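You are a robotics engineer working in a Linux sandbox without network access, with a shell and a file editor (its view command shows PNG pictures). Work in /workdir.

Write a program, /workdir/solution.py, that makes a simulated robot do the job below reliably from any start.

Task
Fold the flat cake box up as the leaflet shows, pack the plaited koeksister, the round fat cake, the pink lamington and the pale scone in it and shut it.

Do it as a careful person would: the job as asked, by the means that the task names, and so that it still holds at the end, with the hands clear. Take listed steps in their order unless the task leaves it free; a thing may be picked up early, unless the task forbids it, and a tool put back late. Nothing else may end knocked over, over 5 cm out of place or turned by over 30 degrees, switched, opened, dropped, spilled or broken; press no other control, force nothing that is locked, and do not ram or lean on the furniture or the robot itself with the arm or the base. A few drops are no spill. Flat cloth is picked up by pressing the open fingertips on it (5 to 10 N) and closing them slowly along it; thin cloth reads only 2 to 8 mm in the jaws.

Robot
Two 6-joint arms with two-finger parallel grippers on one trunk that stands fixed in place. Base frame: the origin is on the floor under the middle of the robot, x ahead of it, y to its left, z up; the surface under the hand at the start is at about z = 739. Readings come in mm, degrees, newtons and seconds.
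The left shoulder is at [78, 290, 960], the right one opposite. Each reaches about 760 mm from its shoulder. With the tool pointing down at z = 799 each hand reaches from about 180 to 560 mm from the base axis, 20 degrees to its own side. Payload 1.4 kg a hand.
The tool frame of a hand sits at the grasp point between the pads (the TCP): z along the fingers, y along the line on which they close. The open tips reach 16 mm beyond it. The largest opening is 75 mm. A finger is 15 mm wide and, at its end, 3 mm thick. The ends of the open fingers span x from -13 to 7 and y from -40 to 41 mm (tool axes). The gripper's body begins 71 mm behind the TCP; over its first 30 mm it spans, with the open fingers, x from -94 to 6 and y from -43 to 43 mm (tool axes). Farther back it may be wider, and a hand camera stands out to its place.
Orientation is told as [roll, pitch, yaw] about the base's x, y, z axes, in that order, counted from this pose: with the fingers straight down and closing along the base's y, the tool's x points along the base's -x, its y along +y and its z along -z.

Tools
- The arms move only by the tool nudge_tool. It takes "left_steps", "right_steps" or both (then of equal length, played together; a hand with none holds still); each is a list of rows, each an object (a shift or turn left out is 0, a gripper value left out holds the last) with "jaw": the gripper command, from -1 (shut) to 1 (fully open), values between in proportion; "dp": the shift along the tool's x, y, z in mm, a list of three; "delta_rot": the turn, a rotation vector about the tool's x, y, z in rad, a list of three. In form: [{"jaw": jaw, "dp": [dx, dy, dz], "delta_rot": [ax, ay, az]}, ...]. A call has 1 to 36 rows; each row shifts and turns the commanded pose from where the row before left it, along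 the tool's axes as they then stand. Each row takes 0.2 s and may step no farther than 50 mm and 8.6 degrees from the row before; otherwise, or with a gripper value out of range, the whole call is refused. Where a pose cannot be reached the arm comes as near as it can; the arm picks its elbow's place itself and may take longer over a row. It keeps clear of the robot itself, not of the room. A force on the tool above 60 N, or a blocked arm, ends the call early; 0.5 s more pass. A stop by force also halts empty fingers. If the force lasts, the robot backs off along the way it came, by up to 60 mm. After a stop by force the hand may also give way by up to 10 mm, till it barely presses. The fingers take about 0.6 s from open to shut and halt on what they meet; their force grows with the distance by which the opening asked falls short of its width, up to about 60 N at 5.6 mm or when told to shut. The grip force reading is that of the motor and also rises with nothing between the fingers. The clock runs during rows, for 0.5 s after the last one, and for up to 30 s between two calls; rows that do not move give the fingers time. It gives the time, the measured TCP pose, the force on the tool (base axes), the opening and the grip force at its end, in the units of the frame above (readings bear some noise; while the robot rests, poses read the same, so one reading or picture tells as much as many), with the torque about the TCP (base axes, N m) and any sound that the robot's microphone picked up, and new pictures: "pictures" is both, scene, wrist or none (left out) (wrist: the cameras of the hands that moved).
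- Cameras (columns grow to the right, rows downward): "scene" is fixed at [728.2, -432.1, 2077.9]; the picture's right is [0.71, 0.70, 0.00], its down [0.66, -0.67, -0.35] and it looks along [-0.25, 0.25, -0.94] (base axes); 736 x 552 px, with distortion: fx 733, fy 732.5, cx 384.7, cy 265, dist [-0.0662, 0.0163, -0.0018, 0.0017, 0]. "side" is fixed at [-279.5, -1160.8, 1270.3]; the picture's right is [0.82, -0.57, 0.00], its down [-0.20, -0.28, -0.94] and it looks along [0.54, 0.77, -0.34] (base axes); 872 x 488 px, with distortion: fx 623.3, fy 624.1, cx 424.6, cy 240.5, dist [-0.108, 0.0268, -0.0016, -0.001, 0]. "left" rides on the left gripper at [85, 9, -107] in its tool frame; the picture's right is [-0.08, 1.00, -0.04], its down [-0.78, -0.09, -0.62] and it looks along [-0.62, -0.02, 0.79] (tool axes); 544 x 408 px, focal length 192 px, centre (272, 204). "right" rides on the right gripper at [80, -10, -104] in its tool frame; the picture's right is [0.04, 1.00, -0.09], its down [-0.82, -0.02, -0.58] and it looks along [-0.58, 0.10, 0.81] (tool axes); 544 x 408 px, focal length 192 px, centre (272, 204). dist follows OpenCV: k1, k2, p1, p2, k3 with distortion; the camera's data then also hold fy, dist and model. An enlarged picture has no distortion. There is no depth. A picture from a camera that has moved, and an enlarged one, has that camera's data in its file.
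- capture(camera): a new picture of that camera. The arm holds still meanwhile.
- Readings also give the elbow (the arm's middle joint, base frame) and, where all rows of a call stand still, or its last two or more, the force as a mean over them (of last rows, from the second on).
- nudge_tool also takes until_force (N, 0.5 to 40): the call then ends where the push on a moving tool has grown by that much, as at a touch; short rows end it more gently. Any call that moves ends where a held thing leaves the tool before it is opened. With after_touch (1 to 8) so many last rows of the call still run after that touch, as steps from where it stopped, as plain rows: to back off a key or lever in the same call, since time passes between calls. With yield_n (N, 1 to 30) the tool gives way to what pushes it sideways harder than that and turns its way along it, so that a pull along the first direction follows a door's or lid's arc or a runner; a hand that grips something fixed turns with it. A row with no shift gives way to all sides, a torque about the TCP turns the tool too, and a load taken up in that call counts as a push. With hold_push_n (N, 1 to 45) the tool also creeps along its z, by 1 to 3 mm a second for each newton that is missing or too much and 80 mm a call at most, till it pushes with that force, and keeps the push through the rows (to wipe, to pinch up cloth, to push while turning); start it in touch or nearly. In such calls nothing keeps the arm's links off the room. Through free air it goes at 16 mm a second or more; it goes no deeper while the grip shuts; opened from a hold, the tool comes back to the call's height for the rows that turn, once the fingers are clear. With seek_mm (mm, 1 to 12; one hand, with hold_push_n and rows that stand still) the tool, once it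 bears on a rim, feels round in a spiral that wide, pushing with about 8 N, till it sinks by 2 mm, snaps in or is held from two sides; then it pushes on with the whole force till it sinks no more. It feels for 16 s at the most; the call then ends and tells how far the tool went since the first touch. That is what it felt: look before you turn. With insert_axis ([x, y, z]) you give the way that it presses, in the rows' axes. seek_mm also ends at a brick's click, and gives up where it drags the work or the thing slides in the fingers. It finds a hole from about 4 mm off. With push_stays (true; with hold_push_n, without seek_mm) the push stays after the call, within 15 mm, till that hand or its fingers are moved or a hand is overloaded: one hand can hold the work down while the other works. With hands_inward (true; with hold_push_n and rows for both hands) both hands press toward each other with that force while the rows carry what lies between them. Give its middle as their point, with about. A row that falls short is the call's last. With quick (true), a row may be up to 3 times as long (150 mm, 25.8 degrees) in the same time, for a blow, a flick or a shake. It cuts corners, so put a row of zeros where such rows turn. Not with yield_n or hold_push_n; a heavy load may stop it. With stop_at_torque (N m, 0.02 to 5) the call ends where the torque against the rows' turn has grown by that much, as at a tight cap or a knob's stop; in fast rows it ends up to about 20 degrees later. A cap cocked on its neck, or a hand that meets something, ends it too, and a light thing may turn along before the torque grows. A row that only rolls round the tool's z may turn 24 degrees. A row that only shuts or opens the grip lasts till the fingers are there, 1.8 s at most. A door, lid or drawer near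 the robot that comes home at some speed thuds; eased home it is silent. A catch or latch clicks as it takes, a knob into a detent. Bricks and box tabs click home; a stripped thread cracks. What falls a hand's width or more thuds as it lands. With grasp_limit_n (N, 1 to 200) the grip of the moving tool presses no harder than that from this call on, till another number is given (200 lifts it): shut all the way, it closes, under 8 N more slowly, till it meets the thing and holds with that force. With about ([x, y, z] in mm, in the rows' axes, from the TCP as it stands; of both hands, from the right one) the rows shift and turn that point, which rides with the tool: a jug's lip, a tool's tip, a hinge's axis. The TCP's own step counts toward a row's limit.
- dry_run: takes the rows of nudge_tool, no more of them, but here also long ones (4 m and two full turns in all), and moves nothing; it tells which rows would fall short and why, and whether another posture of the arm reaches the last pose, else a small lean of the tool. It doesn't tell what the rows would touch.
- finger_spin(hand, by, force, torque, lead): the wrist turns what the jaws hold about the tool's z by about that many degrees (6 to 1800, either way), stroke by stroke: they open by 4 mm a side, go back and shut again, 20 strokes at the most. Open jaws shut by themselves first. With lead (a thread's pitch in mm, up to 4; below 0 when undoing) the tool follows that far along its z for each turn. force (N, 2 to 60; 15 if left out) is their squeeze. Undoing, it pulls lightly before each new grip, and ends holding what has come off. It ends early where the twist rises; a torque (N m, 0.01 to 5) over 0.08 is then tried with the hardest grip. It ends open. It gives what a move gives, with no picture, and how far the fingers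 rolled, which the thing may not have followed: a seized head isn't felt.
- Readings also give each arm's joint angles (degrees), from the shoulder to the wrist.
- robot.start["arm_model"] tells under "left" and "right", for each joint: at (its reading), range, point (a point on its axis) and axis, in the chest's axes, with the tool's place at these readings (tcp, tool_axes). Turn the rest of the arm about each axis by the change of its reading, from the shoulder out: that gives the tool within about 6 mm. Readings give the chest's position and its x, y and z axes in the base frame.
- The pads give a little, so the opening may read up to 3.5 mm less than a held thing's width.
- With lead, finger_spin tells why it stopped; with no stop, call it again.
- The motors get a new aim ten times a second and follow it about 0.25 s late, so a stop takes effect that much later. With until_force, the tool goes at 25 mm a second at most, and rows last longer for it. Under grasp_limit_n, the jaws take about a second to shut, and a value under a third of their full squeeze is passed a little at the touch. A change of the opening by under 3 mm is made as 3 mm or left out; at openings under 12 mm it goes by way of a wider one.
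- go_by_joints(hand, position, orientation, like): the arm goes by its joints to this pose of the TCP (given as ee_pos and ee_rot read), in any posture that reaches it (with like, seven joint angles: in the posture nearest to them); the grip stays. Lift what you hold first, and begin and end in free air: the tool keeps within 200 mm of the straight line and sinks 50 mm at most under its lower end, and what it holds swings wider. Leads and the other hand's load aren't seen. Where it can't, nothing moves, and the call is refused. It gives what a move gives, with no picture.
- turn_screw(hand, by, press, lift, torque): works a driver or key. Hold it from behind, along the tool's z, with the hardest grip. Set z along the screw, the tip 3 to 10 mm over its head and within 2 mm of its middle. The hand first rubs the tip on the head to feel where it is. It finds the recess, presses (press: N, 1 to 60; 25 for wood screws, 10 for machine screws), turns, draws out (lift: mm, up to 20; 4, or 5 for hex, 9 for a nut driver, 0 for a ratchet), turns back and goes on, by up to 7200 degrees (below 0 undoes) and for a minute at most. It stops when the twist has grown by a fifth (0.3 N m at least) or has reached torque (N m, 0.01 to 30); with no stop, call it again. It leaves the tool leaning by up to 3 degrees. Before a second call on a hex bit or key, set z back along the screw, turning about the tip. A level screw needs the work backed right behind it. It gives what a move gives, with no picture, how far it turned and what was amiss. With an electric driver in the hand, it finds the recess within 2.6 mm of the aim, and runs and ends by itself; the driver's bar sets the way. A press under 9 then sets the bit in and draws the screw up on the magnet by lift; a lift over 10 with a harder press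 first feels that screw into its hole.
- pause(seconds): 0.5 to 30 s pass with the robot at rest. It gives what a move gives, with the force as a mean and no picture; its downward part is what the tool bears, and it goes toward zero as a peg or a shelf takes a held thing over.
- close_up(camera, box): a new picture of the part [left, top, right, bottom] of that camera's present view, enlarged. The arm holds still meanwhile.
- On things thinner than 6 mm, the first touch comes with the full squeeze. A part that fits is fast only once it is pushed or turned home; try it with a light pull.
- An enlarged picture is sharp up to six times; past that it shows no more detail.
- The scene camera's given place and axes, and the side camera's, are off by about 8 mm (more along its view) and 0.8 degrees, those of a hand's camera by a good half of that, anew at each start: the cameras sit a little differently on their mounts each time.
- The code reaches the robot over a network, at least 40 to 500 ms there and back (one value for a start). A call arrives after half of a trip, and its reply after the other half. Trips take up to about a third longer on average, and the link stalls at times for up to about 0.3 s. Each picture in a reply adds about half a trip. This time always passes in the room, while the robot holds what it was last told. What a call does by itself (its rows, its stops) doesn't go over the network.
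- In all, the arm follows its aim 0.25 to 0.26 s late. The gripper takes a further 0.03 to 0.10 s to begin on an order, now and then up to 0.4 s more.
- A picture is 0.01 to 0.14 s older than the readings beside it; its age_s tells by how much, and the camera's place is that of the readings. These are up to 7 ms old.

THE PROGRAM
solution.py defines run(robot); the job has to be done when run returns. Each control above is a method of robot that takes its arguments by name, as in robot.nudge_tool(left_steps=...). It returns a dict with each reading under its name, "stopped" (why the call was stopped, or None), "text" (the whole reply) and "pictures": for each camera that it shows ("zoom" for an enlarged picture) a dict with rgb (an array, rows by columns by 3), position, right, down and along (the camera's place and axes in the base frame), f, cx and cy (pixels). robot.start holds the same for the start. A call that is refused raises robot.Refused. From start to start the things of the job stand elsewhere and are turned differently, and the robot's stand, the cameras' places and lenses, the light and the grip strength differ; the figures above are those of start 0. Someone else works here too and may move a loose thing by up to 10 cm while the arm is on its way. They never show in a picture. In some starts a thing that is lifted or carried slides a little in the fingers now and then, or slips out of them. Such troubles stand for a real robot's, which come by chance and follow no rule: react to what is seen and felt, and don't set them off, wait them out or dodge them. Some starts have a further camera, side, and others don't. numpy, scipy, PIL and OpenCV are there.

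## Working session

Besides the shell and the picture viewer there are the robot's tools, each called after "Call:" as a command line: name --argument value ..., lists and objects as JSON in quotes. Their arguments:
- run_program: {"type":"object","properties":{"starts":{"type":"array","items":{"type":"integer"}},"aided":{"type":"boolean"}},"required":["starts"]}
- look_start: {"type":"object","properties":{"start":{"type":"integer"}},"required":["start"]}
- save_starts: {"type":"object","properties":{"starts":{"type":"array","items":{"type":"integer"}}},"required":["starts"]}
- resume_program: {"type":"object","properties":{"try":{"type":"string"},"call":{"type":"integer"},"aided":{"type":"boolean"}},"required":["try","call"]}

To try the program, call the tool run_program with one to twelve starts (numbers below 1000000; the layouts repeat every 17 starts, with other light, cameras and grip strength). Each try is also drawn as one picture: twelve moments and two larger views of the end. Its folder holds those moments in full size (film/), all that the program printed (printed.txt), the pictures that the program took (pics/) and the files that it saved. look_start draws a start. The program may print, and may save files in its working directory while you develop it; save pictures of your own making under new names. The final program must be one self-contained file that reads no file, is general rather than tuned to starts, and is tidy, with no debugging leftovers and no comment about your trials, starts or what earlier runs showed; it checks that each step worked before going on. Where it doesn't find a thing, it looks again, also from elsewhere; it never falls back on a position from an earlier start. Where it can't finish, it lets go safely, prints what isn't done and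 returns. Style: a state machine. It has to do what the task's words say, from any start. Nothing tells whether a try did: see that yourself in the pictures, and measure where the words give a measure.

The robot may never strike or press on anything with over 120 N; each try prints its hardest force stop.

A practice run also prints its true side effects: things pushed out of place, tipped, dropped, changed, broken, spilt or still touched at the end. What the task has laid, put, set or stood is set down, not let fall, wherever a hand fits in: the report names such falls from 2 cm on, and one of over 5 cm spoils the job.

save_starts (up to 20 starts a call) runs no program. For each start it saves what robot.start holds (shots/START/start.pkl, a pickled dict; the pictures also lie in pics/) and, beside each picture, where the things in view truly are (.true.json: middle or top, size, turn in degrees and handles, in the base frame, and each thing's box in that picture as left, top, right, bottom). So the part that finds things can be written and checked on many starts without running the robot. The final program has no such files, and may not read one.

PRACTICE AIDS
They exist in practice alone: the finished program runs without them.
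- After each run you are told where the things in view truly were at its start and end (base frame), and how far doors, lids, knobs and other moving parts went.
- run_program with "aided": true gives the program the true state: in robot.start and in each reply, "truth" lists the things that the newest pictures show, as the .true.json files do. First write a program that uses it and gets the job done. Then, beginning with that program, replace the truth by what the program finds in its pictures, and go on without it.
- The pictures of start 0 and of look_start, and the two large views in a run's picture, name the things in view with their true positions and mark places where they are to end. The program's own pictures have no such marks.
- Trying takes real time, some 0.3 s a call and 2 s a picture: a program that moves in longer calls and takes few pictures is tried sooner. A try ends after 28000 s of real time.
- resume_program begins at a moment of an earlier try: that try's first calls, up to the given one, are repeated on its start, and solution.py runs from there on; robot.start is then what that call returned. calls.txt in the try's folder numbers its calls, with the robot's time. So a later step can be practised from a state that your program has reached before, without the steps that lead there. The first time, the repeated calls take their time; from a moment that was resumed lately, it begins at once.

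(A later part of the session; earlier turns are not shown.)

```bash
cd /workdir && cat dev/k1_geom.py dev/k2_vision.py
```

```text
import itertools
from collections import namedtuple

import cv2
import numpy as np
from scipy import ndimage
from scipy.optimize import least_squares
from scipy.spatial.distance import cdist
from scipy.spatial.transform import Rotation

# ---------------------------------------------------------------- geometry

X, Y, Z = np.eye(3)
TOOL_DOWN = np.diag([-1.0, 1.0, -1.0])


def unit(v):
    v = np.asarray(v, float)
    return v / (np.linalg.norm(v, axis=-1, keepdims=True) + 1e-12)


def sind(a):
    return np.sin(np.radians(a))


def cosd(a):
    return np.cos(np.radians(a))


def wrap(a):
    return (a + 180.0) % 360.0 - 180.0


def bearing(v):
    return np.degrees(np.arctan2(v[1], v[0]))


def heading(a):
    return np.array([cosd(a), sind(a), 0.0])


def cross(a, b):
    return np.array([a[1] * b[2] - a[2] * b[1], a[2] * b[0] - a[0] * b[2], a[0] * b[1] - a[1] * b[0]])


def rotvec(v):
    return cv2.Rodrigues(np.asarray(v, float))[0]


def turn(axis, degrees):
    return rotvec(np.asarray(axis, float) * np.radians(degrees))


def log_rot(R):
    return Rotation.from_matrix(R).as_rotvec()


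def pose(R=np.eye(3), p=(0, 0, 0)):
    T = np.eye(4)
    T[:3, :3], T[:3, 3] = R, p
    return T


def inv(T):
    return pose(T[:3, :3].T, -T[:3, :3].T @ T[:3, 3])


def apply(T, points):
    return np.asarray(points, float) @ T[:3, :3].T + T[:3, 3]


def about(point, axis, degrees):
    R = turn(axis, degrees)
    return pose(R, np.asarray(point, float) - R @ point)


def shifted(T, by):
    return pose(T[:3, :3], T[:3, 3] + by)


def small_pose(v):
    """Pose from a shift in mm and a rotation vector in degrees."""
    return pose(rotvec(np.radians(v[3:6])), v[:3])


def blend(A, B, s):
    R = A[:3, :3] @ rotvec(s * log_rot(A[:3, :3].T @ B[:3, :3]))
    return pose(R, (1 - s) * A[:3, 3] + s * B[:3, 3])


def gap(A, B):
    """Distance in mm and angle in degrees between two poses."""
    cosine = (np.trace(A[:3, :3].T @ B[:3, :3]) - 1) / 2
    return np.linalg.norm(A[:3, 3] - B[:3, 3]), np.degrees(np.arccos(np.clip(cosine, -1, 1)))


# ---------------------------------------------------------------- arm kinematics

ARM_FOOT = {"left": np.array([60.0, 300.0, 960.0]), "right": np.array([60.0, -300.0, 960.0])}
SHOULDER_OUT, UPPER_ARM, FOREARM, FOREARM_RISE, WRIST, HAND, HAND_OFFSET = 20.0, 264.0, 245.0, 60.0, 74.0, 166.3, 44.0
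JOINT_LOW = np.array([-145.0, -88.0, 20.0, -88.0, -88.0, -118.0])
JOINT_HIGH = np.array([145.0, 118.0, 175.0, 88.0, 88.0, 118.0])


def forward(side, q):
    """Tool pose, joint points and joint axes at the joint angles q."""
    out = heading(q[0])
    normal = cross(Z, out)

    def link(angle):
        return sind(angle) * out + cosd(angle) * Z

    shoulder = ARM_FOOT[side] + SHOULDER_OUT * out
    elbow = shoulder + UPPER_ARM * link(q[1])
    pitch = elbow + FOREARM * link(q[1] + q[2]) + FOREARM_RISE * link(q[1] + q[2] - 90)
    lean = q[1] + q[2] + q[3]
    wrist = pitch + WRIST * link(lean)
    swing = link(lean + 90)
    z = turn(swing, q[4]) @ link(lean)
    x = turn(z, q[5]) @ swing
    T = pose(np.array([x, cross(z, x), z]).T, wrist + HAND * z + HAND_OFFSET * x)
    return T, np.array([ARM_FOOT[side], shoulder, elbow, pitch, wrist, wrist]), np.array([Z, normal, normal, normal, swing, z])


def inverse(side, T):
    """Joint angles for a tool pose, and their least distance from a limit (negative: out of reach)."""
    x, z = T[:3, 0], T[:3, 2]
    wrist = T[:3, 3] - HAND * z - HAND_OFFSET * x - ARM_FOOT[side]
    q0 = bearing(wrist)
    out = heading(q0)
    lean = np.degrees(np.arctan2(z @ out, z[2])) % 360
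    along, swing = sind(lean) * out + cosd(lean) * Z, cosd(lean) * out - sind(lean) * Z
    q4 = np.degrees(np.arctan2(cross(along, z) @ swing, along @ z))
    q5 = np.degrees(np.arctan2(cross(swing, x) @ z, swing @ x))
    pitch = wrist - WRIST * along - SHOULDER_OUT * out
    span, fore = np.linalg.norm(pitch), np.hypot(FOREARM, FOREARM_RISE)
    bend = np.arccos(np.clip((span ** 2 - UPPER_ARM ** 2 - fore ** 2) / (2 * UPPER_ARM * fore), -1, 1))
    q1 = np.degrees(np.arctan2(pitch @ out, pitch[2]) - np.arctan2(fore * np.sin(bend), UPPER_ARM + fore * np.cos(bend)))
    q2 = np.degrees(bend + np.arctan2(FOREARM_RISE, FOREARM))
    q = np.array([q0, q1, q2, wrap(lean - q1 - q2), q4, q5])
    return q, min((q - JOINT_LOW).min(), (JOINT_HIGH - q).min()) - max(0.0, span - UPPER_ARM - fore)


def weight_torques(side, q):
    """Rough torque of the arm's own weight about each joint, in N m."""
    _, points, axes = forward(side, q)
    middles = np.array([points[0], *((points[1:4] + points[2:5]) / 2), points[4], points[4] + 75 * axes[5]])
    weights = 9.81e-3 * np.array([0, 1.3, 0.85, 0.46, 0.35, 0.7])
    levers = np.cumsum((weights[:, None] * middles)[::-1], 0)[::-1] - np.cumsum(weights[::-1])[::-1, None] * points
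    return levers[:, 0] * axes[:, 1] - levers[:, 1] * axes[:, 0]


def beads(a, b, radius, step):
    """A row of balls (x, y, z, radius) from a to b."""
    count = int(np.linalg.norm(np.subtract(b, a)) / step) + 2
    return np.c_[np.linspace(a, b, count), np.full(count, radius)]


def finger_balls():
    """One finger, its pad in the plane y = 0."""
    rows = []
    for z in (14.7, 12, 9, 5.5, 2, -2, -6, -11, -17, -24, -32, -41, -50, -60):
        radius = np.interp(-z, (-16, 8, 48, 70), (1.2, 3.2, 10, 10))
        heel = np.interp(-z, (-16, 28, 42), (-5, -55, -94))
        rows.append(beads((6 - radius, radius, z), (heel + radius, radius, z), radius, max(3.5, 1.5 * radius)))
    return np.concatenate(rows)


FINGER_BALLS = finger_balls()
PALM_BALLS = np.concatenate([beads((-84, y, -80), (-4, y, -80), 11, 16) for y in (-33, -11, 11, 33)]
                            + [beads((-44, 0, -110), (-44, 0, -175), 31, 20), beads((-84, 0, -92), (-84, 0, -105), 13, 20)])


def hand_balls(opening, camera):
    finger = FINGER_BALLS + (0, opening / 2, 0, 0)
    eye = camera[:3, 3] - 12 * camera[:3, 2]
    return np.concatenate([finger, finger * (1, -1, 1, 1), PALM_BALLS, beads((-15, 0, -125), eye, 7, 12), [[*eye, 18]]])


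def arm_balls(side, q, hand):
    """Balls that fill the whole arm at the joint angles q."""
    T, points, axes = forward(side, q)
    rise = FOREARM_RISE * (sind(q[1] + q[2] - 90) * heading(q[0]) + cosd(q[1] + q[2] - 90) * Z)
    return np.concatenate([np.c_[apply(T, hand[:, :3]), hand[:, 3]],
                           beads(points[4] - 55 * axes[4], points[4] - 72 * axes[4], 33, 30),
                           beads(points[3] - 8 * axes[3], points[3] + 8 * axes[3], 36, 30),
                           beads(points[2] + rise, points[3], 31, 25), beads(points[1], points[2], 42, 40)])


def ball_gap(a, b):
    return (cdist(a[:, :3], b[:, :3]) - a[:, 3:] - b[:, 3]).min()


# ---------------------------------------------------------------- the box

# Box frame: origin on the table under the middle of the bottom, y toward the front wall, x along that wall.
CARD = 3.0
SIDE_X, WALL_Y, EAR_Y, HEIGHT = 86.5, 81.5, 78.3, 51.0
LID_X, LID_Y, FLAP_Y = 82.3, -132.7, -284.6


def box_panels():
    """Each panel's parent, hinge point, hinge axis and outline in the flat blank."""
    def both(half):
        return half + [(-x, y) for x, y in reversed(half)]

    panels = {
        "bottom": (None, (0, 0), X, both([(SIDE_X, -WALL_Y), (SIDE_X, WALL_Y)])),
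        "front": ("bottom", (0, WALL_Y), X, both([(87.5, WALL_Y), (87.5, 132.5)])),
        "top": ("front", (0, 132.5), X, both([(83.5, 132.5), (83.5, 139.3)])),
        "inner": ("top", (0, 139.3), X, both([(83.5, 139.3), (80.3, 188), (64.3, 188), (62.5, 190.8), (31.5, 190.8),
                                              (29.6, 188)])),
        "back": ("bottom", (0, -WALL_Y), -X, both([(86.2, LID_Y), (86.2, -WALL_Y)])),
        "lid": ("back", (0, LID_Y), -X, both([(LID_X, FLAP_Y), (LID_X, LID_Y)])),
        "flap": ("lid", (0, FLAP_Y), -X, both([(65.5, -326.5), (77, FLAP_Y)])),
    }
    halves = {
        "side": ("bottom", (SIDE_X, 0), -Y, [(SIDE_X, -EAR_Y), (137.2, -EAR_Y), (137.2, EAR_Y), (SIDE_X, EAR_Y)]),
        "front ear": ("side", (0, EAR_Y), X, [(89, EAR_Y), (135.1, EAR_Y), (135.1, 118.2), (125, 137.8), (89, 137.8)]),
        "back ear": ("side", (0, -EAR_Y), -X, [(89.3, -135.7), (125, -135.7), (135.1, -115.7), (135.1, -EAR_Y),
                                               (89.3, -EAR_Y)]),
        "wing": ("lid", (LID_X, 0), -Y, [(LID_X, -277.2), (124.5, -261), (124.5, -185), (116, -168.6), (107.6, -155.4),
                                         (99, -145.2), (90.4, -139.7), (LID_X, -138)]),
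    }
    for name, (parent, point, axis, outline) in halves.items():
        for sign, tag in ((1, "far "), (-1, "near ")):
            panels[tag + name] = (tag + parent if parent == "side" else parent, (sign * point[0], point[1]),
                                  axis * (1, sign, 1), [(sign * x, y) for x, y in outline][::sign])
    return {name: (parent, np.array([*point, CARD / 2]), axis, np.array(outline, float))
            for name, (parent, point, axis, outline) in panels.items()}


PANELS = box_panels()
SLOTS = [np.array([(a, 72.8), (a, 77.2), (a + 36, 77.2), (a + 36, 72.8)]) for a in (29.3, -65.3)]


def panel_poses(folds):
    """Where each panel of the flat blank goes in the box frame, for creases folded by these angles."""
    poses = {}
    for name, (parent, point, axis, _) in PANELS.items():
        poses[name] = poses[parent] if parent else np.eye(4)
        if folds.get(name):
            poses[name] = poses[name] @ about(point, axis, folds[name])
    return poses


class Box:
    """Where the box lies and how far each crease is folded."""

    def __init__(self, where):
        self.pose = where
        self.folds = dict.fromkeys(PANELS, 0.0)

    def frames(self):
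        return {name: self.pose @ T for name, T in panel_poses(self.folds).items()}

    def blocks(self):
        blocks = {}
        for name, frame in self.frames().items():
            low, high = PANELS[name][3].min(0), PANELS[name][3].max(0)
            blocks[name] = Block(frame @ pose(p=(*(low + high) / 2, CARD / 2)), np.r_[high - low, CARD] / 2)
        return blocks


def lifted(points, z):
    return np.c_[points, np.broadcast_to(z, len(points))]


def outline_samples(outline, step):
    """Points along an outline that runs counter-clockwise, with their outward normals."""
    points, normals = [], []
    for a, b in zip(outline, np.roll(outline, -1, 0)):
        count = int(np.linalg.norm(b - a) / step)
        for s in (np.arange(count) + 0.5) / max(count, 1):
            points.append(a + s * (b - a))
            normals.append(unit([b[1] - a[1], a[0] - b[0]]))
    return np.array(points), np.array(normals)


def within(outline, points):
    a, b = outline[:, None], np.roll(outline, -1, 0)[:, None]
    spans = (a[..., 1] > points[:, 1]) != (b[..., 1] > points[:, 1])
    x = a[..., 0] + (points[:, 1] - a[..., 1]) * (b[..., 0] - a[..., 0]) / (b[..., 1] - a[..., 1] + 1e-12)
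    return (spans & (points[:, 0] < x)).sum(0) % 2 == 1


def blank_rim(step=4.0):
    """Points on the outer edge of the flat blank, with their outward normals."""
    points, normals = map(np.concatenate, zip(*(outline_samples(panel[3], step) for panel in PANELS.values())))
    free = np.ones(len(points), bool)
    for panel, out in itertools.product(PANELS.values(), (1.0, 4.0, 8.0)):
        free &= ~within(panel[3], points + out * normals)
    return points[free], normals[free]


RIM, RIM_NORMALS = blank_rim()


# ---------------------------------------------------------------- pictures

EDGE_BIAS = 0.25


class View:
    """A picture with its camera model; pose takes camera axes (right, down, along) to the room."""

    def __init__(self, picture):
        self.rgb = np.asarray(picture["rgb"], np.float32)
        self.focal = np.array([picture["f"], picture.get("fy", picture["f"])], float)
        self.centre = np.array([picture["cx"], picture["cy"]], float) - 0.5
        self.distortion = np.array(picture.get("dist", np.zeros(5)), float)
        axes = Rotation.from_matrix(np.array([picture[k] for k in ("right", "down", "along")]).T).as_matrix()
        self.told = pose(axes, picture["position"])
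        self.pose = self.told

    def project(self, points, camera=None):
        p = apply(inv(self.pose if camera is None else camera), points)
        depth = np.maximum(p[..., 2], 1.0)
        x, y = p[..., 0] / depth, p[..., 1] / depth
        if self.distortion.any():
            k1, k2, p1, p2, k3 = self.distortion
            r = np.minimum(x * x + y * y, 1.6)
            gain = 1 + k1 * r + k2 * r ** 2 + k3 * r ** 3
            x, y = x * gain + 2 * p1 * x * y + p2 * (r + 2 * x * x), y * gain + p1 * (r + 2 * y * y) + 2 * p2 * x * y
        return np.stack([x, y], -1) * self.focal + self.centre

    def rays(self, pixels):
        flat = ((np.asarray(pixels, float) - self.centre) / self.focal).reshape(-1, 1, 2)
        flat = cv2.undistortPoints(flat, np.eye(3), self.distortion).reshape(-1, 2)
        return unit(lifted(flat, 1.0)) @ self.pose[:3, :3].T

    def on_level(self, pixels, z):
        rays = self.rays(pixels)
        return self.pose[:3, 3] + rays * ((z - self.pose[2, 3]) / np.minimum(rays[:, 2:], -1e-3))

    def shows(self, pixels, margin=2):
        size = np.array(self.rgb.shape[1::-1])
        return ((pixels >= margin) & (pixels <= size - 1 - margin)).all(-1)

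    def sample(self, pixels, image=None):
        grid = np.clip(pixels, -9, 9999).astype(np.float32)
        grid = grid[None] if grid.ndim == 2 else grid
        values = cv2.remap(self.rgb if image is None else image, grid[..., 0], grid[..., 1], cv2.INTER_LINEAR)
        return values[0] if np.ndim(pixels) == 2 else values


def chroma(rgb):
    """Redness and blueness against green, whatever the brightness."""
    logs = np.log(np.asarray(rgb, np.float32) + 6.0)
    return np.stack([logs[..., 0] - logs[..., 1], logs[..., 2] - logs[..., 1]], -1)


def plan_view(view, z, low, high, cell):
    """The picture laid onto a level, rows along x and columns along y, and where it has any content."""
    x, y = np.meshgrid(np.arange(low[0], high[0], cell), np.arange(low[1], high[1], cell), indexing="ij")
    pixels = view.project(np.stack([x, y, np.full(x.shape, z)], -1))
    return view.sample(pixels), view.shows(pixels)


def search_blank(view, z):
    """Rough pose of the flat blank on the level z, and how well it matches (1 at best)."""
    cell, half, low = 4.0, 90, np.array([-300.0, -1000.0])
    rgb, shown = plan_view(view, z, low, (1150, 700), cell)
    tint = chroma(cv2.GaussianBlur(rgb, (0, 0), 0.8))
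    table = shown & (tint[..., 0] < -0.06)
    card = shown & (tint[..., 0] > 0.02) & (tint[..., 1] < -0.1)
    x, y = np.meshgrid(*[np.arange(-half, half + 1) * cell] * 2, indexing="ij")
    shape = np.any([within(p[3], np.c_[x.ravel(), y.ravel()]) for p in PANELS.values()], 0).reshape(x.shape)
    shape = ndimage.binary_closing(shape)
    inner = (shape & ~ndimage.binary_erosion(shape, iterations=8)).astype(np.float32)
    outer = (ndimage.binary_dilation(shape, iterations=5) & ~shape).astype(np.float32)
    pattern, signed = inner / inner.sum() - outer / outer.sum(), card.astype(np.float32) - table
    best = (-1.0, None)
    for angle in range(0, 360, 3):
        turned = cv2.warpAffine(pattern, cv2.getRotationMatrix2D((half, half), angle, 1), pattern.shape)
        _, score, _, (column, row) = cv2.minMaxLoc(cv2.matchTemplate(signed, turned, cv2.TM_CCORR))
        if score / 2 > best[0]:
            best = (score / 2, pose(turn(Z, angle), [*(low + cell * (np.array([row, column]) + half)), z]))
    return best[1], best[0]


def card_tint(view, pixels):
    """The card's chroma in this picture, from pixels most of which should lie on it."""
    tint = chroma(view.sample(pixels))[view.shows(pixels)]
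    tint = tint[(tint[:, 0] > -0.03) & (tint[:, 0] - tint[:, 1] > 0.12)]
    if len(tint) < 10:
        return np.array([0.17, -0.22])
    warmth = tint[:, 0] - tint[:, 1]
    return np.median(tint[warmth > 0.7 * np.percentile(warmth, 80)], 0)


def card_and_table(tint, card):
    """Which of these chromas are card, and which the green table."""
    warm = tint[..., 0] - tint[..., 1] > max(0.55 * (card[0] - card[1]), card[0] - card[1] - 0.2)
    return warm & (tint[..., 0] > card[0] - 0.14), tint[..., 0] < min(card[0] - 0.26, -0.05)


def align_roughly(view, camera, pivot):
    """Turn the camera (posed in the box frame) about the pivot till the blank's outline fits best."""
    tint = chroma(cv2.GaussianBlur(view.rgb, (0, 0), 1.0))
    card, table = card_and_table(tint, card_tint(view, view.project(lifted(RIM - 35 * RIM_NORMALS, CARD), camera)))
    signed = cv2.GaussianBlur(card.astype(np.float32) - table, (0, 0), 2.0)
    inner, outer = (lifted(RIM[::3] + out * RIM_NORMALS[::3], CARD) for out in (-5, 5))
    trials = [pose(p=pivot) @ small_pose(np.r_[0, 0, 0, angles]) @ pose(p=-pivot) @ camera
              for angles in itertools.product(np.arange(-8, 8.1, 2), repeat=3)]
    return max(trials, key=lambda trial: (view.sample(view.project(inner, trial), signed)
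                                          - view.sample(view.project(outer, trial), signed)).sum())


def rim_matches(view, camera, reach):
    """Where the flat blank's edge shows, near where the camera (posed in the box frame) expects it."""
    facing = ((camera[:2, 3] - RIM) * RIM_NORMALS).sum(1) > 0
    points = lifted(RIM, np.where(facing, 0.0, CARD))
    pixels = view.project(points, camera)
    along = unit(view.project(points + lifted(RIM_NORMALS[:, ::-1] * (-1, 1), 0.0), camera) - pixels)
    normals = along[:, ::-1] * (-1, 1)
    offsets = np.arange(-reach - 4, reach + 4.1, 0.5)
    lines = pixels[:, None] + offsets[:, None] * normals[:, None]
    rgb, shown = view.sample(lines), view.shows(lines, 1)
    tint = chroma(ndimage.uniform_filter1d(rgb, 5, axis=1))
    reference = card_tint(view, view.project(lifted(RIM - 25 * RIM_NORMALS, CARD), camera))
    card, table = (shown & kind for kind in card_and_table(tint, reference))
    step = np.where(card[:, :-10] & table[:, 10:], tint[:, :-10, 0] - tint[:, 10:, 0], 0.0)
    slope = -ndimage.gaussian_filter1d(2 * rgb[..., 0] - rgb[..., 1], 1.6, axis=1, order=1)[:, 5:-5]
    best = np.clip(np.argmax(slope * (step > 0.18), 1), 1, slope.shape[1] - 2)
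    rows = np.arange(len(points))
    a, b, c = slope[rows, best - 1], slope[rows, best], slope[rows, best + 1]
    good = (step[rows, best] > 0.18) & (b >= a) & (b >= c) & (b > 1)
    found = offsets[best + 5] + EDGE_BIAS + 0.25 * (a - c) / np.minimum(a - 2 * b + c, -1e-6)
    return points[good], (pixels + found[:, None] * normals)[good], normals[good]


def fit_camera_to_blank(view, camera, reaches=(14, 8, 4, 3)):
    """The camera's pose in the box frame, from a rough one, and the edge points that agree with it."""
    for reach in reaches:
        points, pixels, normals = rim_matches(view, camera, reach)
        if len(points) < 30:
            return None, None

        def misses(v):
            return np.r_[((view.project(points, camera @ small_pose(v)) - pixels) * normals).sum(1), v / 40]

        fit = least_squares(misses, np.zeros(6), loss="soft_l1" if reach > 6 else "cauchy", f_scale=reach / 6)
        camera = camera @ small_pose(fit.x)
    good = np.abs(fit.fun[:-6]) < 1.2
    return camera, (points[good], pixels[good], normals[good])
```

```bash
cd /workdir && cat dev/k3_motion.py
```

```text
# ---------------------------------------------------------------- moving the arms

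SIDES = ("left", "right")
TIP = np.array([0.5, 0.0, 16.0])
FULL_OPENING, FULL_GRIP = 75.0, 200
JOINT_GIVE = np.degrees(1 / np.array([80.0, 80.0, 80.0, 12.0, 12.0, 11.0]))
JOINT_PLAY = np.array([0.1, 0.37, 0.25, 0.25, 0.27, 0.2])
PLATFORM_CORNER = np.array([168.0, 873.0])
ERROR_MEAN = np.r_[np.zeros(6), 0.05, 0.04, 0.45, 0.6, 0, 0, 0, 0, -0.8, 0, np.zeros(6)]
ERROR_SPREAD = np.r_[0.3, 0.7, 0.7, 2, 2, 3, 0.03, 0.03, 0.15, 0.3, 15, 15, 10, 0.4, 0.7, 1.5, 3, 3, 3, 0.35, 0.35, 0.35]

# A place on a hand's way: its true pose, its opening (None: as before), and the force with which a part of it pushes.
Step = namedtuple("Step", "pose opening force part", defaults=(None, (0, 0, 0), TIP))
Block = namedtuple("Block", "pose half")


class Trouble(Exception):
    """A step did not work out."""


def attitude(back, pitch=0.0, roll=0.0):
    """Tool axes with the camera side toward the bearing back; pitch swings the tips away from that side."""
    return turn(Z, back + 180) @ TOOL_DOWN @ turn(X, roll) @ turn(Y, -pitch)


def placed(R, point, part=TIP):
    """The tool pose that puts this part of the hand at the point."""
    return pose(R, np.asarray(point, float) - R @ part)


def backed(T, distance):
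    return shifted(T, -distance * T[:3, 2])


def block_gap(balls, blocks):
    if not blocks:
        return np.inf
    poses, halves = map(np.array, zip(*blocks))
    over = np.abs((balls[None, :, :3] - poses[:, None, :3, 3]) @ poses[:, :3, :3]) - halves[:, None]
    return (np.linalg.norm(np.maximum(over, 0), axis=2) + np.minimum(over.max(2), 0) - balls[:, 3]).min()


class Arm:
    """One arm: what it reads, what it was last told, and how its readings differ from the truth."""

    def __init__(self, side, reply):
        self.side = side
        self.note(reply)
        self.opening = FULL_OPENING
        self.play, self.droop = JOINT_PLAY, np.zeros(6)
        self.halt()
        self.lens = View(reply["pictures"][side])
        self.told_mount = inv(self.reading) @ self.lens.told
        self.set_errors(np.zeros(len(ERROR_SPREAD)))

    def set_errors(self, errors):
        """Joint offsets, sag of the joints, and misplacement of the arm's foot and of its camera."""
        self.errors = errors
        values = ERROR_MEAN + errors * ERROR_SPREAD
        self.offsets, self.sag = values[:6], np.r_[0, values[6:10], 0]
        self.foot = pose(p=ARM_FOOT[self.side]) @ small_pose(values[10:16]) @ pose(p=-ARM_FOOT[self.side])
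        self.mount = self.told_mount @ small_pose(values[16:22])

    def note(self, reply):
        R = Rotation.from_euler("xyz", reply[self.side + "_ee_rot"], degrees=True).as_matrix() @ TOOL_DOWN
        self.reading = pose(R, reply[self.side + "_ee_pos"])
        self.q = inverse(self.side, self.reading)[0]
        self.force = np.array(reply[self.side + "_wrist_force"], float)
        self.width, self.grip = reply[self.side + "_width"], reply[self.side + "_grasp_force"]

    def halt(self):
        """After a stop, the motors aim at where they are."""
        self.command, self.aim, self.lead = self.reading, self.q, np.zeros(6)

    def true(self, q, load=0.0):
        """The true pose of the tool at these joint readings."""
        return self.foot @ forward(self.side, q + self.offsets + self.sag * (weight_torques(self.side, q) - load))[0]

    @property
    def pose(self):
        return self.true(self.q, (self.aim - self.q) / JOINT_GIVE)

    def joints(self, step):
        """The joint readings to aim at for a step, and their least distance from a limit."""
        true = inv(self.foot) @ step.pose
        q, margin = inverse(self.side, true)
        aim = q - self.offsets - self.sag * weight_torques(self.side, q)
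        if np.any(step.force):
            _, points, axes = forward(self.side, q)
            aim += (JOINT_GIVE + self.sag) * (np.cross(axes, apply(true, step.part) - points) @ step.force) / 1000
        spare = min((aim - JOINT_LOW).min(), (JOINT_HIGH - aim).min())
        return np.clip(aim, JOINT_LOW, JOINT_HIGH), spare if margin > -6 else min(spare, margin)

    def aim_at(self, step):
        if self.joints(Step(step.pose))[1] < -1.5:
            raise Trouble("the %s arm can't reach %s" % (self.side, step.pose[:3, 3].round()))
        return self.joints(step)[0]

    def row(self, aim, opening):
        """The row that takes the joints to aim, leading each by what its friction holds back."""
        self.lead = np.clip(self.lead + 1.5 * (aim - self.aim), self.droop - self.play, self.droop + self.play)
        command = forward(self.side, aim + self.lead)[0]
        step = inv(self.command) @ command
        self.command, self.aim, self.opening = command, aim, opening
        return {"dp": step[:3, 3].tolist(), "delta_rot": log_rot(step[:3, :3]).tolist(),
                "jaw": float(np.clip(2 * opening / FULL_OPENING - 1, -1, 1))}

    def balls(self, q, opening):
        true = q + self.offsets + self.sag * weight_torques(self.side, q)
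        balls = arm_balls(self.side, true, hand_balls(opening, self.mount))
        return np.c_[apply(self.foot, balls[:, :3]), balls[:, 3]]

    def platform_gap(self, balls):
        """How far the arm, beyond its upper link, keeps from the plate that the arms stand on."""
        over = apply(inv(self.foot), balls[:-8, :3])[:, ::2] - PLATFORM_CORNER
        return (np.linalg.norm(np.maximum(over, 0), axis=1) + np.minimum(over.max(1), 0) - balls[:-8, 3]).min()


class Rig:
    """Both arms and the cameras."""

    def __init__(self, robot):
        self.robot = robot
        self.reply = robot.start
        self.arms = {side: Arm(side, robot.start) for side in SIDES}
        self.left, self.right = self.arms["left"], self.arms["right"]

    def other(self, arm):
        return self.left if arm is self.right else self.right

    def call(self, tool, **arguments):
        self.reply = getattr(self.robot, tool)(**arguments)
        if "left_ee_pos" in self.reply:
            for arm in self.arms.values():
                arm.note(self.reply)
        return self.reply

    def play(self, arm, stops, speed, rest=0, **options):
        """Take an arm through stops (six joints and the opening), at no more than speed mm a row."""
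        path = [np.r_[arm.aim, arm.opening]]
        for stop in stops:
            fine = np.linspace(path[-1], stop, 9)
            poses = [forward(arm.side, q)[0] for q in fine]
            costs = np.cumsum([0] + [max(np.divide(gap(a, b), (speed, min(7.2, speed / 2)))) + 1e-6
                                     for a, b in zip(poses, poses[1:])])
            shares = np.interp(np.linspace(0, costs[-1], int(costs[-1]) + 2)[1:], costs, np.linspace(0, 1, 9))
            path += list(fine[0] + shares[:, None] * (stop - fine[0]))
        path = path[1:] + path[-1:] * rest
        for first in range(0, len(path), 36):
            rows = [arm.row(stop[:6], stop[6]) for stop in path[first:first + 36]]
            reply = self.call("nudge_tool", **{arm.side + "_steps": rows}, **options)
            if reply["stopped"] or "out of reach" in reply["text"]:
                arm.halt()
                raise Trouble("the %s arm stopped: %s" % (arm.side, reply["stopped"] or "out of reach"))

    def move(self, arm, steps, speed=25.0, opening=None, rest=0, **options):
        """Take a hand through steps along straight lines; an opening given here holds from the start and for all."""
        arm.opening = arm.opening if opening is None else opening
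        stops = [np.r_[arm.aim, arm.opening]]
        for step in steps:
            a, b = forward(arm.side, stops[-1])[0], forward(arm.side, arm.aim_at(step))[0]
            count = int(max(np.divide(gap(a, b), (0.97 * speed, 0.97 * min(7.2, speed / 2))))) + 1
            goal = step.opening if opening is None and step.opening is not None else stops[-1][6]
            stops += [np.r_[inverse(arm.side, blend(a, b, s))[0], stops[-1][6] + s * (goal - stops[-1][6])]
                      for s in np.arange(1, count + 1) / count]
        self.play(arm, stops[1:] or stops, speed, rest, **options)

    def wait(self, seconds):
        self.call("pause", seconds=seconds)

    def look(self, camera, box=None):
        if box is None:
            view = View(self.call("capture", camera=camera)["pictures"][camera])
        else:
            view = View(self.call("close_up", camera=camera, box=[int(v) for v in box])["pictures"]["zoom"])
        if camera in SIDES:
            view.pose = self.arms[camera].pose @ self.arms[camera].mount
        return view


class Room:
    """What the arms must keep clear of, and the ways round it."""

    MARGIN = 22.0

    def __init__(self, rig, box):
        self.rig, self.box = rig, box
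        self.fixtures = []
        self.random = np.random.default_rng(0)

    def gauge(self, arm, opening, without=()):
        """A function that tells how far the arm, at given joints, is from everything but the named panels."""
        other = self.rig.other(arm)
        neighbour = other.balls(other.q, other.width)
        neighbour = neighbour[(neighbour[:, 3] > 6) | (np.arange(len(neighbour)) % 4 == 0)]
        blocks = self.fixtures + [block for name, block in self.box.blocks().items() if name not in without]

        def clearance(q):
            balls = arm.balls(q, opening)
            return min(block_gap(balls, blocks), (balls[:, 2] - balls[:, 3]).min() - self.box.pose[2, 3],
                       ball_gap(balls, neighbour) - 10, arm.platform_gap(balls) - 5)
        return clearance

    def detours(self, arm, start, goal):
        """Lists of joint stops between start and goal, the plainest first."""
        def raised(q, height):
            return inverse(arm.side, shifted(forward(arm.side, q)[0], height * Z))[0]

        yield []
        for height in (35, 70, 120, 190):
            yield [raised((start + goal) / 2, height)]
            yield [raised(start, height)]
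            yield [raised(goal, height)]
            yield [raised(start, height), raised(goal, height)]
        for _ in range(120):
            ends = [raised(q, self.random.uniform(0, 200)) for q in (start, goal)]
            yield [q + self.random.normal(0, (15, 15, 15, 25, 25, 20)) for q in ends]

    def route(self, arm, goal, opening):
        """Joint stops that lead to the goal; the margin tapers off toward ends that are close to something."""
        clearance = self.gauge(arm, opening)
        ends = np.array([clearance(arm.aim), clearance(goal)])
        best = (-np.inf, None)
        for vias in self.detours(arm, arm.aim, goal):
            stops = np.array([arm.aim, *(np.clip(q, JOINT_LOW + 2, JOINT_HIGH - 2) for q in vias), goal])
            lengths = np.cumsum([0, *np.linalg.norm(np.diff(stops, axis=0) * (6, 4, 5, 3, 3, 2), axis=1)])
            worst = np.inf
            for s in self.random.permutation(np.arange(8, lengths[-1], 16)):
                need = min(self.MARGIN, *(ends - 3 + 0.15 * np.maximum(np.array([s, lengths[-1] - s]) - 40, 0)))
                worst = min(worst, clearance(np.array([np.interp(s, lengths, joint) for joint in stops.T])) - need)
                if worst <= best[0]:
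                    break
            if worst > best[0]:
                best = (worst, stops[1:])
            if worst >= 0:
                break
        if best[0] < -10:
            raise Trouble("the %s arm finds no free way" % arm.side)
        return best[1]

    def go(self, arm, step, speed=42.0, **options):
        """Take a hand through free air to a step."""
        stops = self.route(arm, arm.aim_at(step), max(arm.width, step.opening or 0))
        arm.opening = arm.opening if step.opening is None else step.opening
        self.rig.play(arm, [np.r_[q, arm.opening] for q in stops], speed, **options)

    def ease(self, arm, steps, without=()):
        """How comfortably the arm can take these steps; below 0 it can't. The fingers may touch anything."""
        plans = [arm.joints(step) for step in steps]
        ease = min(margin for _, margin in plans)
        if ease < 0:
            return ease - 100
        other = self.rig.other(arm)
        neighbour = other.balls(other.q, other.width)
        blocks = self.fixtures + [block for name, block in self.box.blocks().items() if name not in without]
        for step, (aim, _) in zip(steps, plans):
            balls, asked = (arm.balls(q, step.opening or 0) for q in (arm.joints(Step(step.pose))[0], aim))
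            body = balls[2 * len(FINGER_BALLS):]
            ease = min(ease, arm.platform_gap(balls) - 6, arm.platform_gap(asked) - 6, ball_gap(balls, neighbour) - 12,
                       2 * block_gap(body, blocks) - 4, 2 * ((body[:, 2] - body[:, 3]).min() - self.box.pose[2, 3]) - 10)
        return ease
```

```bash
cd /workdir && cat dev/k5_fold.py dev/dbg.py dev/x4.py dev/e8.py
```

```text
# ---------------------------------------------------------------- folding card

INNER, MIDDLE, OUTER = -1, 0, 1
PITCHES = (0, 10, -10, 20, 30)
# For each crease: the places along it, and the pitches of the hand, from which to choose.
STANCES = {"near side": ((0, 25, -25), PITCHES), "far side": ((0, 25, -25), PITCHES), "flap": ((0, 25, -25), PITCHES),
           "near wing": ((-15, -30, 0), PITCHES), "far wing": ((15, 30, 0), PITCHES), "top": ((0,), (23,)),
           "bottom": ((-22,), PITCHES), "front": ((0, -25, 25), (10, 20, 0, 30, 38))}


class Stance:
    """How a hand stands at a crease. The frame has x along the crease, y toward the panel's edge, z up from the table."""

    def __init__(self, frame, back, pitch):
        self.frame, self.axes = frame, attitude(back, pitch)
        self.tip = TIP + 5.5 * np.clip(pitch / 5, -1, 1) * X

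    def step(self, y, z, roll, width=0.0, finger=MIDDLE, inward=0.0, down=0.0):
        """One fingertip at (y, z), the hand leaning inward by roll, and pushing inward and down with so many newtons."""
        part = self.tip + finger * width / 2 * self.axes[1]
        return Step(self.frame @ placed(turn(X, roll) @ self.axes, (0, y, z), part), width,
                    self.frame[:3, :3] @ (0, -inward, -down), part)

    def place(self, arm, finger):
        """Where one of the arm's fingertips is now, as (y, z)."""
        return apply(inv(self.frame) @ arm.pose, self.tip + finger * arm.width / 2 * self.axes[1])[1:]


def withdrawn(step, distance):
    return Step(backed(step.pose, distance), step.opening)


def above(step, height):
    return Step(shifted(step.pose, height * Z), step.opening)


class Hands:
    """The moves that fold card."""

    def __init__(self, rig, room, box):
        self.rig, self.room, self.box = rig, room, box

    def crease_frame(self, name, along=0.0):
        _, point, axis, outline = PANELS[name]
        middle = point + axis * (along + axis[:2] @ ((outline.min(0) + outline.max(0)) / 2 - point[:2]))
        return self.box.pose @ pose(np.array([axis, cross(Z, axis), Z]).T, middle * (1, 1, 0))

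    def edge(self, name):
        """How far out from its crease, and how high above it, a panel's free edge is."""
        last = "inner" if name == "top" else name
        _, point, axis, outline = PANELS[last]
        corner = outline[np.argmax(outline @ cross(Z, axis)[:2])]
        return apply(inv(self.crease_frame(name)) @ self.box.frames()[last], (*corner, CARD / 2))[1:] - (0, CARD / 2)

    def expect(self, name, angle):
        self.box.folds.update({"top": 0.35 * angle, "inner": 0.65 * angle} if name == "top" else {name: angle})

    def stance(self, arm, name, steps):
        """The easiest way for the arm to stand at a crease and take steps(stance)."""
        (places, pitches), best = STANCES[name], (-np.inf, None)
        for (k, along), (m, pitch), back in itertools.product(enumerate(places), enumerate(pitches), (180, 0)):
            if best[0] < 14 - 1.5 * (k + m):
                stance = Stance(self.crease_frame(name, along), back, pitch)
                ease = self.room.ease(arm, steps(stance), [name])
                best = max(best, (min(ease, 14) - 1.5 * (k + m) - 100 * (ease < 0), stance), key=lambda pair: pair[0])
        if best[0] < -50:
            raise Trouble("the %s hand can't get at the %s" % (arm.side, name))
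        log('stance',name,best[0],apply(inv(self.box.pose),best[1].frame[:3,3]),best[1].axes[:,0]*10)
        return best[1]

    def pry(self, arm, name, top=38.0):
        """Stand one fingertip on the card behind a crease, pinch the panel's edge with the other, and lever it up."""
        reach, height = self.edge(name)
        inside = np.clip(66 - reach, 12, 13 if height < 6 else 45)
        wide = min(FULL_OPENING, inside + reach + 10)
        lean = -np.degrees(1.1 * CARD / (wide - 8))

        def hand(stance, width, roll, down=0.0, inward=0.0):
            return stance.step(-inside, 0 if down else CARD, roll, width, INNER, inward, down)

        stance = self.stance(arm, name, lambda s: [above(hand(s, wide, lean), height + 22), hand(s, wide, lean, 22),
                                                   hand(s, wide, top, 22)])
        self.room.go(arm, above(hand(stance, wide, lean), height + 22), grasp_limit_n=FULL_GRIP)
        self.rig.move(arm, [hand(stance, wide, lean, down) for down in (0, 0.1, 20)], 20, rest=1)
        for _ in range(6):
            width = arm.width
            self.rig.move(arm, [hand(stance, width - 8, lean, 21)], 20, 0, 3, grasp_limit_n=10)
            if width - arm.width < 0.5 or arm.grip > 6.5:
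                break
        self.rig.move(arm, [hand(stance, arm.width - inside * roll / 55, roll, 22, max(0, roll / 12))
                            for roll in (lean + 1.5, *np.linspace(lean + 6, top, 6))], 30, 0)
        self.rig.wait(3)
        inside = -stance.place(arm, INNER)[0]
        self.rig.move(arm, [hand(stance, arm.width + 15, top - 2, 12), hand(stance, FULL_OPENING, top - 9, 10), hand(stance, FULL_OPENING, 15),
                            above(hand(stance, FULL_OPENING, 5), height + 32)], 20, FULL_OPENING, grasp_limit_n=FULL_GRIP)
        self.expect(name, 24 + 0.85 * np.degrees(np.arctan2(height, reach)))

    def bend(self, arm, name, angle, hold=0):
        """Take a raised panel by its faces and turn it about its crease, which the table backs."""
        reach, height = self.edge(name)
        now, length = np.degrees(np.arctan2(height, reach)), np.hypot(reach, height)
        first = min(max(now - 90, -22), now - 56)
        last = max(first, 0.6 * angle - 85)
        spread = length * sind(90 + first - now)

        def hand(stance, roll, down=0.0):
            return stance.step(-14 * sind(roll), CARD / 2 + 14 * cosd(roll), roll, down=down)

        def astride(stance):
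            return [stance.step(reach + 11, height + 16, first / 3, reach + 18, OUTER),
                    stance.step(reach + 10, height - 6, first * 0.7, (reach + spread) / 2 + 18, OUTER),
                    stance.step(reach + 8 + (height - 4) * sind(first), max(4, 14 + spread * sind(first)), first, spread + 17, OUTER)]

        stance = self.stance(arm, name, lambda s: astride(s) + [hand(s, angle - 90, down=4)])
        self.room.go(arm, astride(stance)[0], grasp_limit_n=FULL_GRIP)
        self.rig.move(arm, astride(stance)[1:], 15)
        self.rig.move(arm, [hand(stance, first)], 6, 0, 4, grasp_limit_n=30)
        self.rig.move(arm, [hand(stance, roll, down=4) for roll in np.linspace(first, angle - 90, 8)], 20, rest=1)
        if hold:
            self.rig.wait(hold)
        self.rig.move(arm, [hand(stance, roll) for roll in np.linspace(angle - 90, last, 6)[1:]], 20)
        self.rig.move(arm, [hand(stance, last)] * 3 + [withdrawn(hand(stance, last), length)], 20, 50, grasp_limit_n=FULL_GRIP)
        self.expect(name, 0.58 * angle)

    def flatten(self, arm, name, angle, hold=0):
        """Stand one fingertip on the card, and push a standing panel over toward it with the other."""
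        reach, height = self.edge(name)
        inside, top = min(67 - reach, 58), 35.0
        first = np.clip(np.degrees(np.arctan2(height, reach)) - 65, -2, 15)

        def hand(stance, width, roll, down=0.0, inward=0.0):
            return stance.step(-inside, 0 if down else CARD, roll, width, INNER, inward, down)

        def pushed(stance, fold):
            roll = np.clip(fold - 72, first, top)
            slant = 90 + roll - fold
            touch = np.hypot(reach, height) * sind(slant) if slant > 0 else inside * sind(roll) * np.tan(np.radians(slant))
            return hand(stance, min(FULL_OPENING, inside * cosd(roll) + touch + 1.5), roll, 24, roll / 9)

        stance = self.stance(arm, name, lambda s: [above(hand(s, FULL_OPENING, first), 62), pushed(s, angle)])
        self.room.go(arm, above(hand(stance, FULL_OPENING, first), height + 14), grasp_limit_n=FULL_GRIP)
        self.rig.move(arm, [hand(stance, FULL_OPENING, first, down) for down in (0, 0.1, 20)], 20)
        folds = np.arange(angle, np.degrees(np.arctan2(height, reach)) - 10, -7)[::-1]
        for part in np.array_split(folds, 3):
            self.rig.move(arm, [pushed(stance, fold) for fold in part], 30)
        if hold:
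            self.rig.wait(hold)
        inside = -stance.place(arm, INNER)[0]
        self.rig.move(arm, [hand(stance, width, top - 3, 12) for width in np.linspace(arm.width, FULL_OPENING, 4)[1:]]
                      + [hand(stance, FULL_OPENING, 18, 4), hand(stance, FULL_OPENING, 12), above(hand(stance, FULL_OPENING, 8), 62)], 20)
        self.expect(name, 0.57 * angle)

    def swing_ear(self, arm, name, angle, hold=0):
        """Take a standing ear by its faces, press its side wall on the table so that the box stays, and turn it in."""
        side, _, _, outline = PANELS[name]
        corner = np.sign(outline[0])
        sense, now = corner[0] * corner[1], self.box.folds[name]
        hinge = self.box.pose @ pose(turn(PANELS[side][2], self.box.folds[side] - 90), np.r_[corner * (SIDE_X, EAR_Y), 0])
        seat = apply(hinge, (0, -35 * corner[1], 0))

        def hand(fold, down=0.0):
            T = hinge @ placed(attitude(180 + sense * (fold - 90)), 39 * heading(90 * corner[1] + sense * fold) + 34 * Z)
            return Step(T, 36, -down * Z, apply(inv(T), seat))

        last = 0.59 * angle
        self.room.go(arm, above(hand(now), 34), grasp_limit_n=FULL_GRIP)
        self.rig.move(arm, [hand(now)])
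        self.rig.move(arm, [], opening=0, rest=4, grasp_limit_n=45)
        for part in np.array_split(np.linspace(now, angle, 21), 4):
            self.rig.move(arm, [hand(fold, 15) for fold in part], opening=0)
        if hold:
            self.rig.wait(hold)
        self.rig.move(arm, [hand(fold, 15) for fold in np.linspace(angle, last, 9)[1:]] + [hand(last)], opening=0)
        self.rig.move(arm, [hand(last)] * 3 + [above(hand(last), 34)], opening=36, grasp_limit_n=FULL_GRIP)
        self.expect(name, 0.58 * angle)

    def hold_down(self, arm, y, lean, force=24):
        """Press the bottom on the table with the shut fingers, the hand leaning toward the lid."""
        def steps(stance):
            return [withdrawn(stance.step(y, CARD, lean), 75)] + [stance.step(y, 0, lean, down=down) for down in (0, force)]

        stance = self.stance(arm, "bottom", steps)
        self.room.go(arm, steps(stance)[0], grasp_limit_n=FULL_GRIP)
        self.rig.move(arm, steps(stance)[1:], 20)
        return steps(stance)[1::-1]

    def roll_front(self, arm):
        """Scoop the front wall up against the ears, then lower the jaws over it so that the inner wall turns down."""
        def hand(stance, fold, roll=-45, width=FULL_OPENING, inward=0.0, up=0.0, at=(40, -2)):
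            _, y, z = turn(X, fold) @ (0, *at)
            return stance.step(y, z + CARD / 2, roll, width, OUTER, inward, -up)

        def fork(stance, z, down):
            return stance.step(2, z, 0, 33, OUTER, 6, down)

        def start(stance):
            return stance.step(75, 10, -45, FULL_OPENING, OUTER)

        stance = self.stance(arm, "front", lambda s: [above(start(s), 30), start(s), hand(s, 10), hand(s, 90, inward=6),
                                                      fork(s, 44, 0), fork(s, 8, 8)])
        self.room.go(arm, above(start(stance), 30), grasp_limit_n=FULL_GRIP)
        self.rig.move(arm, [start(stance), hand(stance, 0, at=(62, 8)), hand(stance, 0, inward=4, at=(60, 8))], 15)
        self.rig.move(arm, [hand(stance, fold, inward=4, at=(60, 8)) for fold in (15, 30, 45)], 10)
        self.rig.wait(3)
        self.rig.move(arm, [hand(stance, 25, at=(66, 8)), start(stance)], 15)
        self.rig.move(arm, [hand(stance, 15)], 10)
        for folds in ((25, 35), (45, 60), (75, 90)):
            self.rig.move(arm, [hand(stance, fold, inward=2 + fold / 22, up=2 * cosd(fold)) for fold in folds], 10)
        snap('side',(0,80,40),300)
        self.rig.move(arm, [hand(stance, 90, -45, width, 6) for width in (60, 45, 33)], 10)
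        self.rig.move(arm, [hand(stance, 90, roll, 33, 6, -4 - roll / 12) for roll in (-30, -15, 0)], 10)
        self.rig.move(arm, [fork(stance, 25, 6)], 10)
        self.rig.move(arm, [fork(stance, 8, 8)], 10)
        snap('side',(0,80,40),300)
        self.rig.move(arm, [stance.step(2, 14, 0, 10, OUTER, 3)], 8, 0, 4, grasp_limit_n=30)
        self.rig.move(arm, [stance.step(-3, 14, 0)] * 3 + [above(stance.step(-3, 14, 0), 65)], 20, 40, grasp_limit_n=FULL_GRIP)

    def drag(self, arm, to):
        """Press both fingertips on the card and slide it toward a pose."""
        start, seat = self.box.pose, placed(attitude(180), (0, -50, CARD))
        self.room.go(arm, above(Step(start @ seat, FULL_OPENING), 25), grasp_limit_n=FULL_GRIP)
        pull = 2.5 * unit(to[:3, 3] - start[:3, 3]) - 6 * Z
        self.rig.move(arm, [Step(start @ seat), Step(start @ seat, force=-6 * Z)], 20)
        self.rig.move(arm, [Step(blend(start, to, s) @ seat, force=pull) for s in (0.25, 0.5, 0.75, 1)], 15, rest=2)
        self.rig.move(arm, [Step(arm.pose), above(Step(arm.pose), 25)], 20)

import pickle as _pk, io as _io, base64 as _b64, zlib as _zl, time as _tm
np.set_printoptions(suppress=True, linewidth=200, precision=1)
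_LOG=[];_REC=[];_TRUTH={};_MARKS={};_N=[0];_CAMS={};_STATE=None
def log(*a):
    _LOG.append(' '.join(f'{x:.1f}' if isinstance(x,float) else str(x) for x in a))
def flush():
    open('log.txt','w').write('\n'.join(_LOG)+'\n');_pk.dump(_REC,open('rec.pkl','wb'));_pk.dump(_MARKS,open('marks.pkl','wb'))
_SHORT={'front wall':'front','wall top':'top','inner wall':'inner','back wall':'back','lid':'lid','lid flap':'flap','right side':'near side','left side':'far side','right front ear':'near front ear','left front ear':'far front ear','right back ear':'near back ear','left back ear':'far back ear','right lid wing':'near wing','left lid wing':'far wing'}
_AB={'near side':'nS','far side':'fS','near front ear':'nFE','far front ear':'fFE','near back ear':'nBE','far back ear':'fBE','front':'F','top':'T','inner':'I','back':'B','lid':'L','near wing':'nW','far wing':'fW','flap':'Fl'}
_call0=Rig.call
def true_box():
    b=_TRUTH['flat cake box'];return pose(turn(Z,b['yaw']-180),np.array(b['centre'])-[0,0,1.5])
def true_folds(): return {v:_TRUTH['flat cake box '+k]['now'] for k,v in _SHORT.items() if 'flat cake box '+k in _TRUTH}
_SHOWN={}
def _call(self,tool,**kw):
    r=_call0(self,tool,**kw);_N[0]+=1
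    tr={t['name']:t for t in (r.get('truth') or [])};_TRUTH.update(tr)
    _REC.append(dict(n=_N[0],t=r.get('t'),tool=tool,kw={k:v for k,v in kw.items() if 'steps' not in k},truth=dict(_TRUTH),fresh=list(tr),text=r['text'],arms={s:dict(q=a.q,aim=a.aim,lead=a.lead,pose=a.pose,mount=a.mount,force=a.force,width=a.width,errors=a.errors) for s,a in self.arms.items()}))
    if tool not in('capture','close_up'):
        s=f"#{_N[0]} t{r['t']:.0f}"
        B=true_box() if 'flat cake box' in _TRUTH else job.box.pose if getattr(globals().get('job'),'box',None) else np.eye(4)
        for h,a in self.arms.items():
            if h+'_steps' in kw or kw.get('hand')==h: s+=f" {h[0]}{apply(inv(B)@a.pose,TIP).round().astype(int)} F{(a.force@B[:3,:3]).round().astype(int)} w{a.width:.0f}"+(f" g{a.grip:.0f}" if a.grip>1 else '')
        if 'flat cake box' in tr:
            b=tr['flat cake box'];u=f" |{b['centre'][0]:.0f},{b['centre'][1]:.0f} y{wrap(b['yaw']-180):.0f}"+(f" TILT{b['tilt']}" if b.get('tilt') else '')
            if _SHOWN.get('box')!=u: s+=u;_SHOWN['box']=u
        for k,v in true_folds().items():
            if abs(v-_SHOWN.get(k,0))>0.9: s+=f" {_AB[k]}{v:.0f}";_SHOWN[k]=v
        if r['stopped']: s+=' STOP:'+str(r['stopped'])[:60]
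        for l in r['text'].split('\n'):
            if 'sound' in l or 'heard' in l or 'short' in l: s+=' !'+l[:80]
        log(' '.join(s.split()).replace('[ ','['))
    return r
Rig.call=_call
def mark(label):
    class P(_pk.Pickler):
        def persistent_id(s,o):
            if o is job.rig.robot: return ('robot',)
            if o is job.rig.reply: return ('reply',)
            if isinstance(o,type) and o.__module__==__name__: return ('class',o.__name__)
            if isinstance(o,np.ndarray) and o.ndim==3 and o.size>100000: return ('zeros',o.shape)
    f=_io.BytesIO();P(f).dump((job,_TRUTH,_CAMS,_N[0]));_MARKS[label]=(_N[0],_b64.b64encode(_zl.compress(f.getvalue())).decode());log('==',label,_N[0],'cpu',_tm.process_time());flush()
def restore(robot):
    global job
    class U(_pk.Unpickler):
        def persistent_load(s,p): return robot if p[0]=='robot' else robot.start if p[0]=='reply' else globals()[p[1]] if p[0]=='class' else np.zeros(p[1],np.float32)
    job,t,c,_N[0]=U(_io.BytesIO(_zl.decompress(_b64.b64decode(_STATE)))).load();_TRUTH.update(t);_CAMS.update(c)
    for a in job.rig.arms.values():
        if 'left_ee_pos' in robot.start: a.note(robot.start)
def snap(cam='side',at=(0,0,30),size=420):
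    v=_CAMS[cam];p=apply(true_box() if _TRUTH else job.box.pose,at);c=v.project(p);h=size/2*v.focal[0]/np.linalg.norm(p-v.pose[:3,3]);S=np.array(v.rgb.shape[1::-1]);d=h*S/S[0]
    c=np.clip(c,d,S-d);return job.rig.look(cam,np.r_[c-d,c+d])
def run(robot):
    import traceback
    try:
        if _STATE: restore(robot)
        else: _CAMS.update({k:View(v) for k,v in robot.start['pictures'].items()})
        _TRUTH.update({t['name']:t for t in (robot.start.get('truth') or [])})
        main(robot)
    except Exception: log(traceback.format_exc());print(traceback.format_exc()[-300:])
    finally:
        try: mark('end')
        finally: flush()
CAL={4:{'left':[-0.0004, 0.0348, 0.3041, -1.2733, 0.8955, 1.1917, 0.1279, -0.0123, -0.1614, -0.0587, -0.3336, 0.1451, -0.076, 0.2448, -0.1339, 0.0053, -1.3276, 1.373, -0.7446, 1.6158, 0.3404, -0.4543],
'right':[-0.0248, -0.575, 0.6659, -0.386, 0.2843, 1.0133, -0.3387, 0.3587, 0.3837, 0.4984, -0.1175, 0.1507, -0.0766, -0.1927, 0.5087, -0.1278, -0.3714, -0.0834, 1.0538, -0.0093, 0.3278, -0.7176]}}
class J: pass
def setup(robot,s=4):
    global job,rig,room,box,hands,L,R
    if not _STATE:
        job=J();job.rig=Rig(robot);job.box=Box(true_box());job.room=Room(job.rig,job.box)
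        for h in SIDES: job.rig.arms[h].set_errors(np.array(CAL[s][h]))
    rig,room,box=job.rig,job.room,job.box;hands=Hands(rig,room,box);L,R=rig.left,rig.right;see()
def see():
    if __name__=='sol': return
    z=box.pose[2,3];box.pose=true_box();box.pose[2,3]=z;box.folds.update(true_folds())
def up(name):
    for k in range(5):
        if np.degrees(np.arctan2(*hands.edge(name)[::-1]))>(32 if name=='top' else 53): break
        hands.pry(R,name);see()
def s0():
    room.go(L,Step(placed(attitude(180),[300,300,940]),0))
    to=pose(p=(385,-205,box.pose[2,3]))
    for k in range(2): hands.drag(R,to);box.pose=to;see()
def side(n):
    up(n);mark(n+' up')
    assert box.folds[n]>50
    for k in range(2):
        if box.folds[n]<83: hands.flatten(R,n,152 if box.folds[n]>66 else 130,4);see()
def s1(): side('near side')
def s2(): side('far side')
def s3():
    for n in('far back ear','near back ear','near front ear','far front ear'): hands.swing_ear(R,n,140,4);see();assert box.folds[n]>65
    snap()
def s4(): up('top');mark('top up');hands.bend(R,'top',138,6);see()
def s5():
    job.back=hands.hold_down(R,-30,20);see();mark('held');hands.roll_front(L);see();rig.move(R,job.back);snap()
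def main(robot):
    setup(robot)
    for k in range(getattr(job,'k',0),6): globals()[f's{k}']();job.k=k+1;mark(f's{k}')
```

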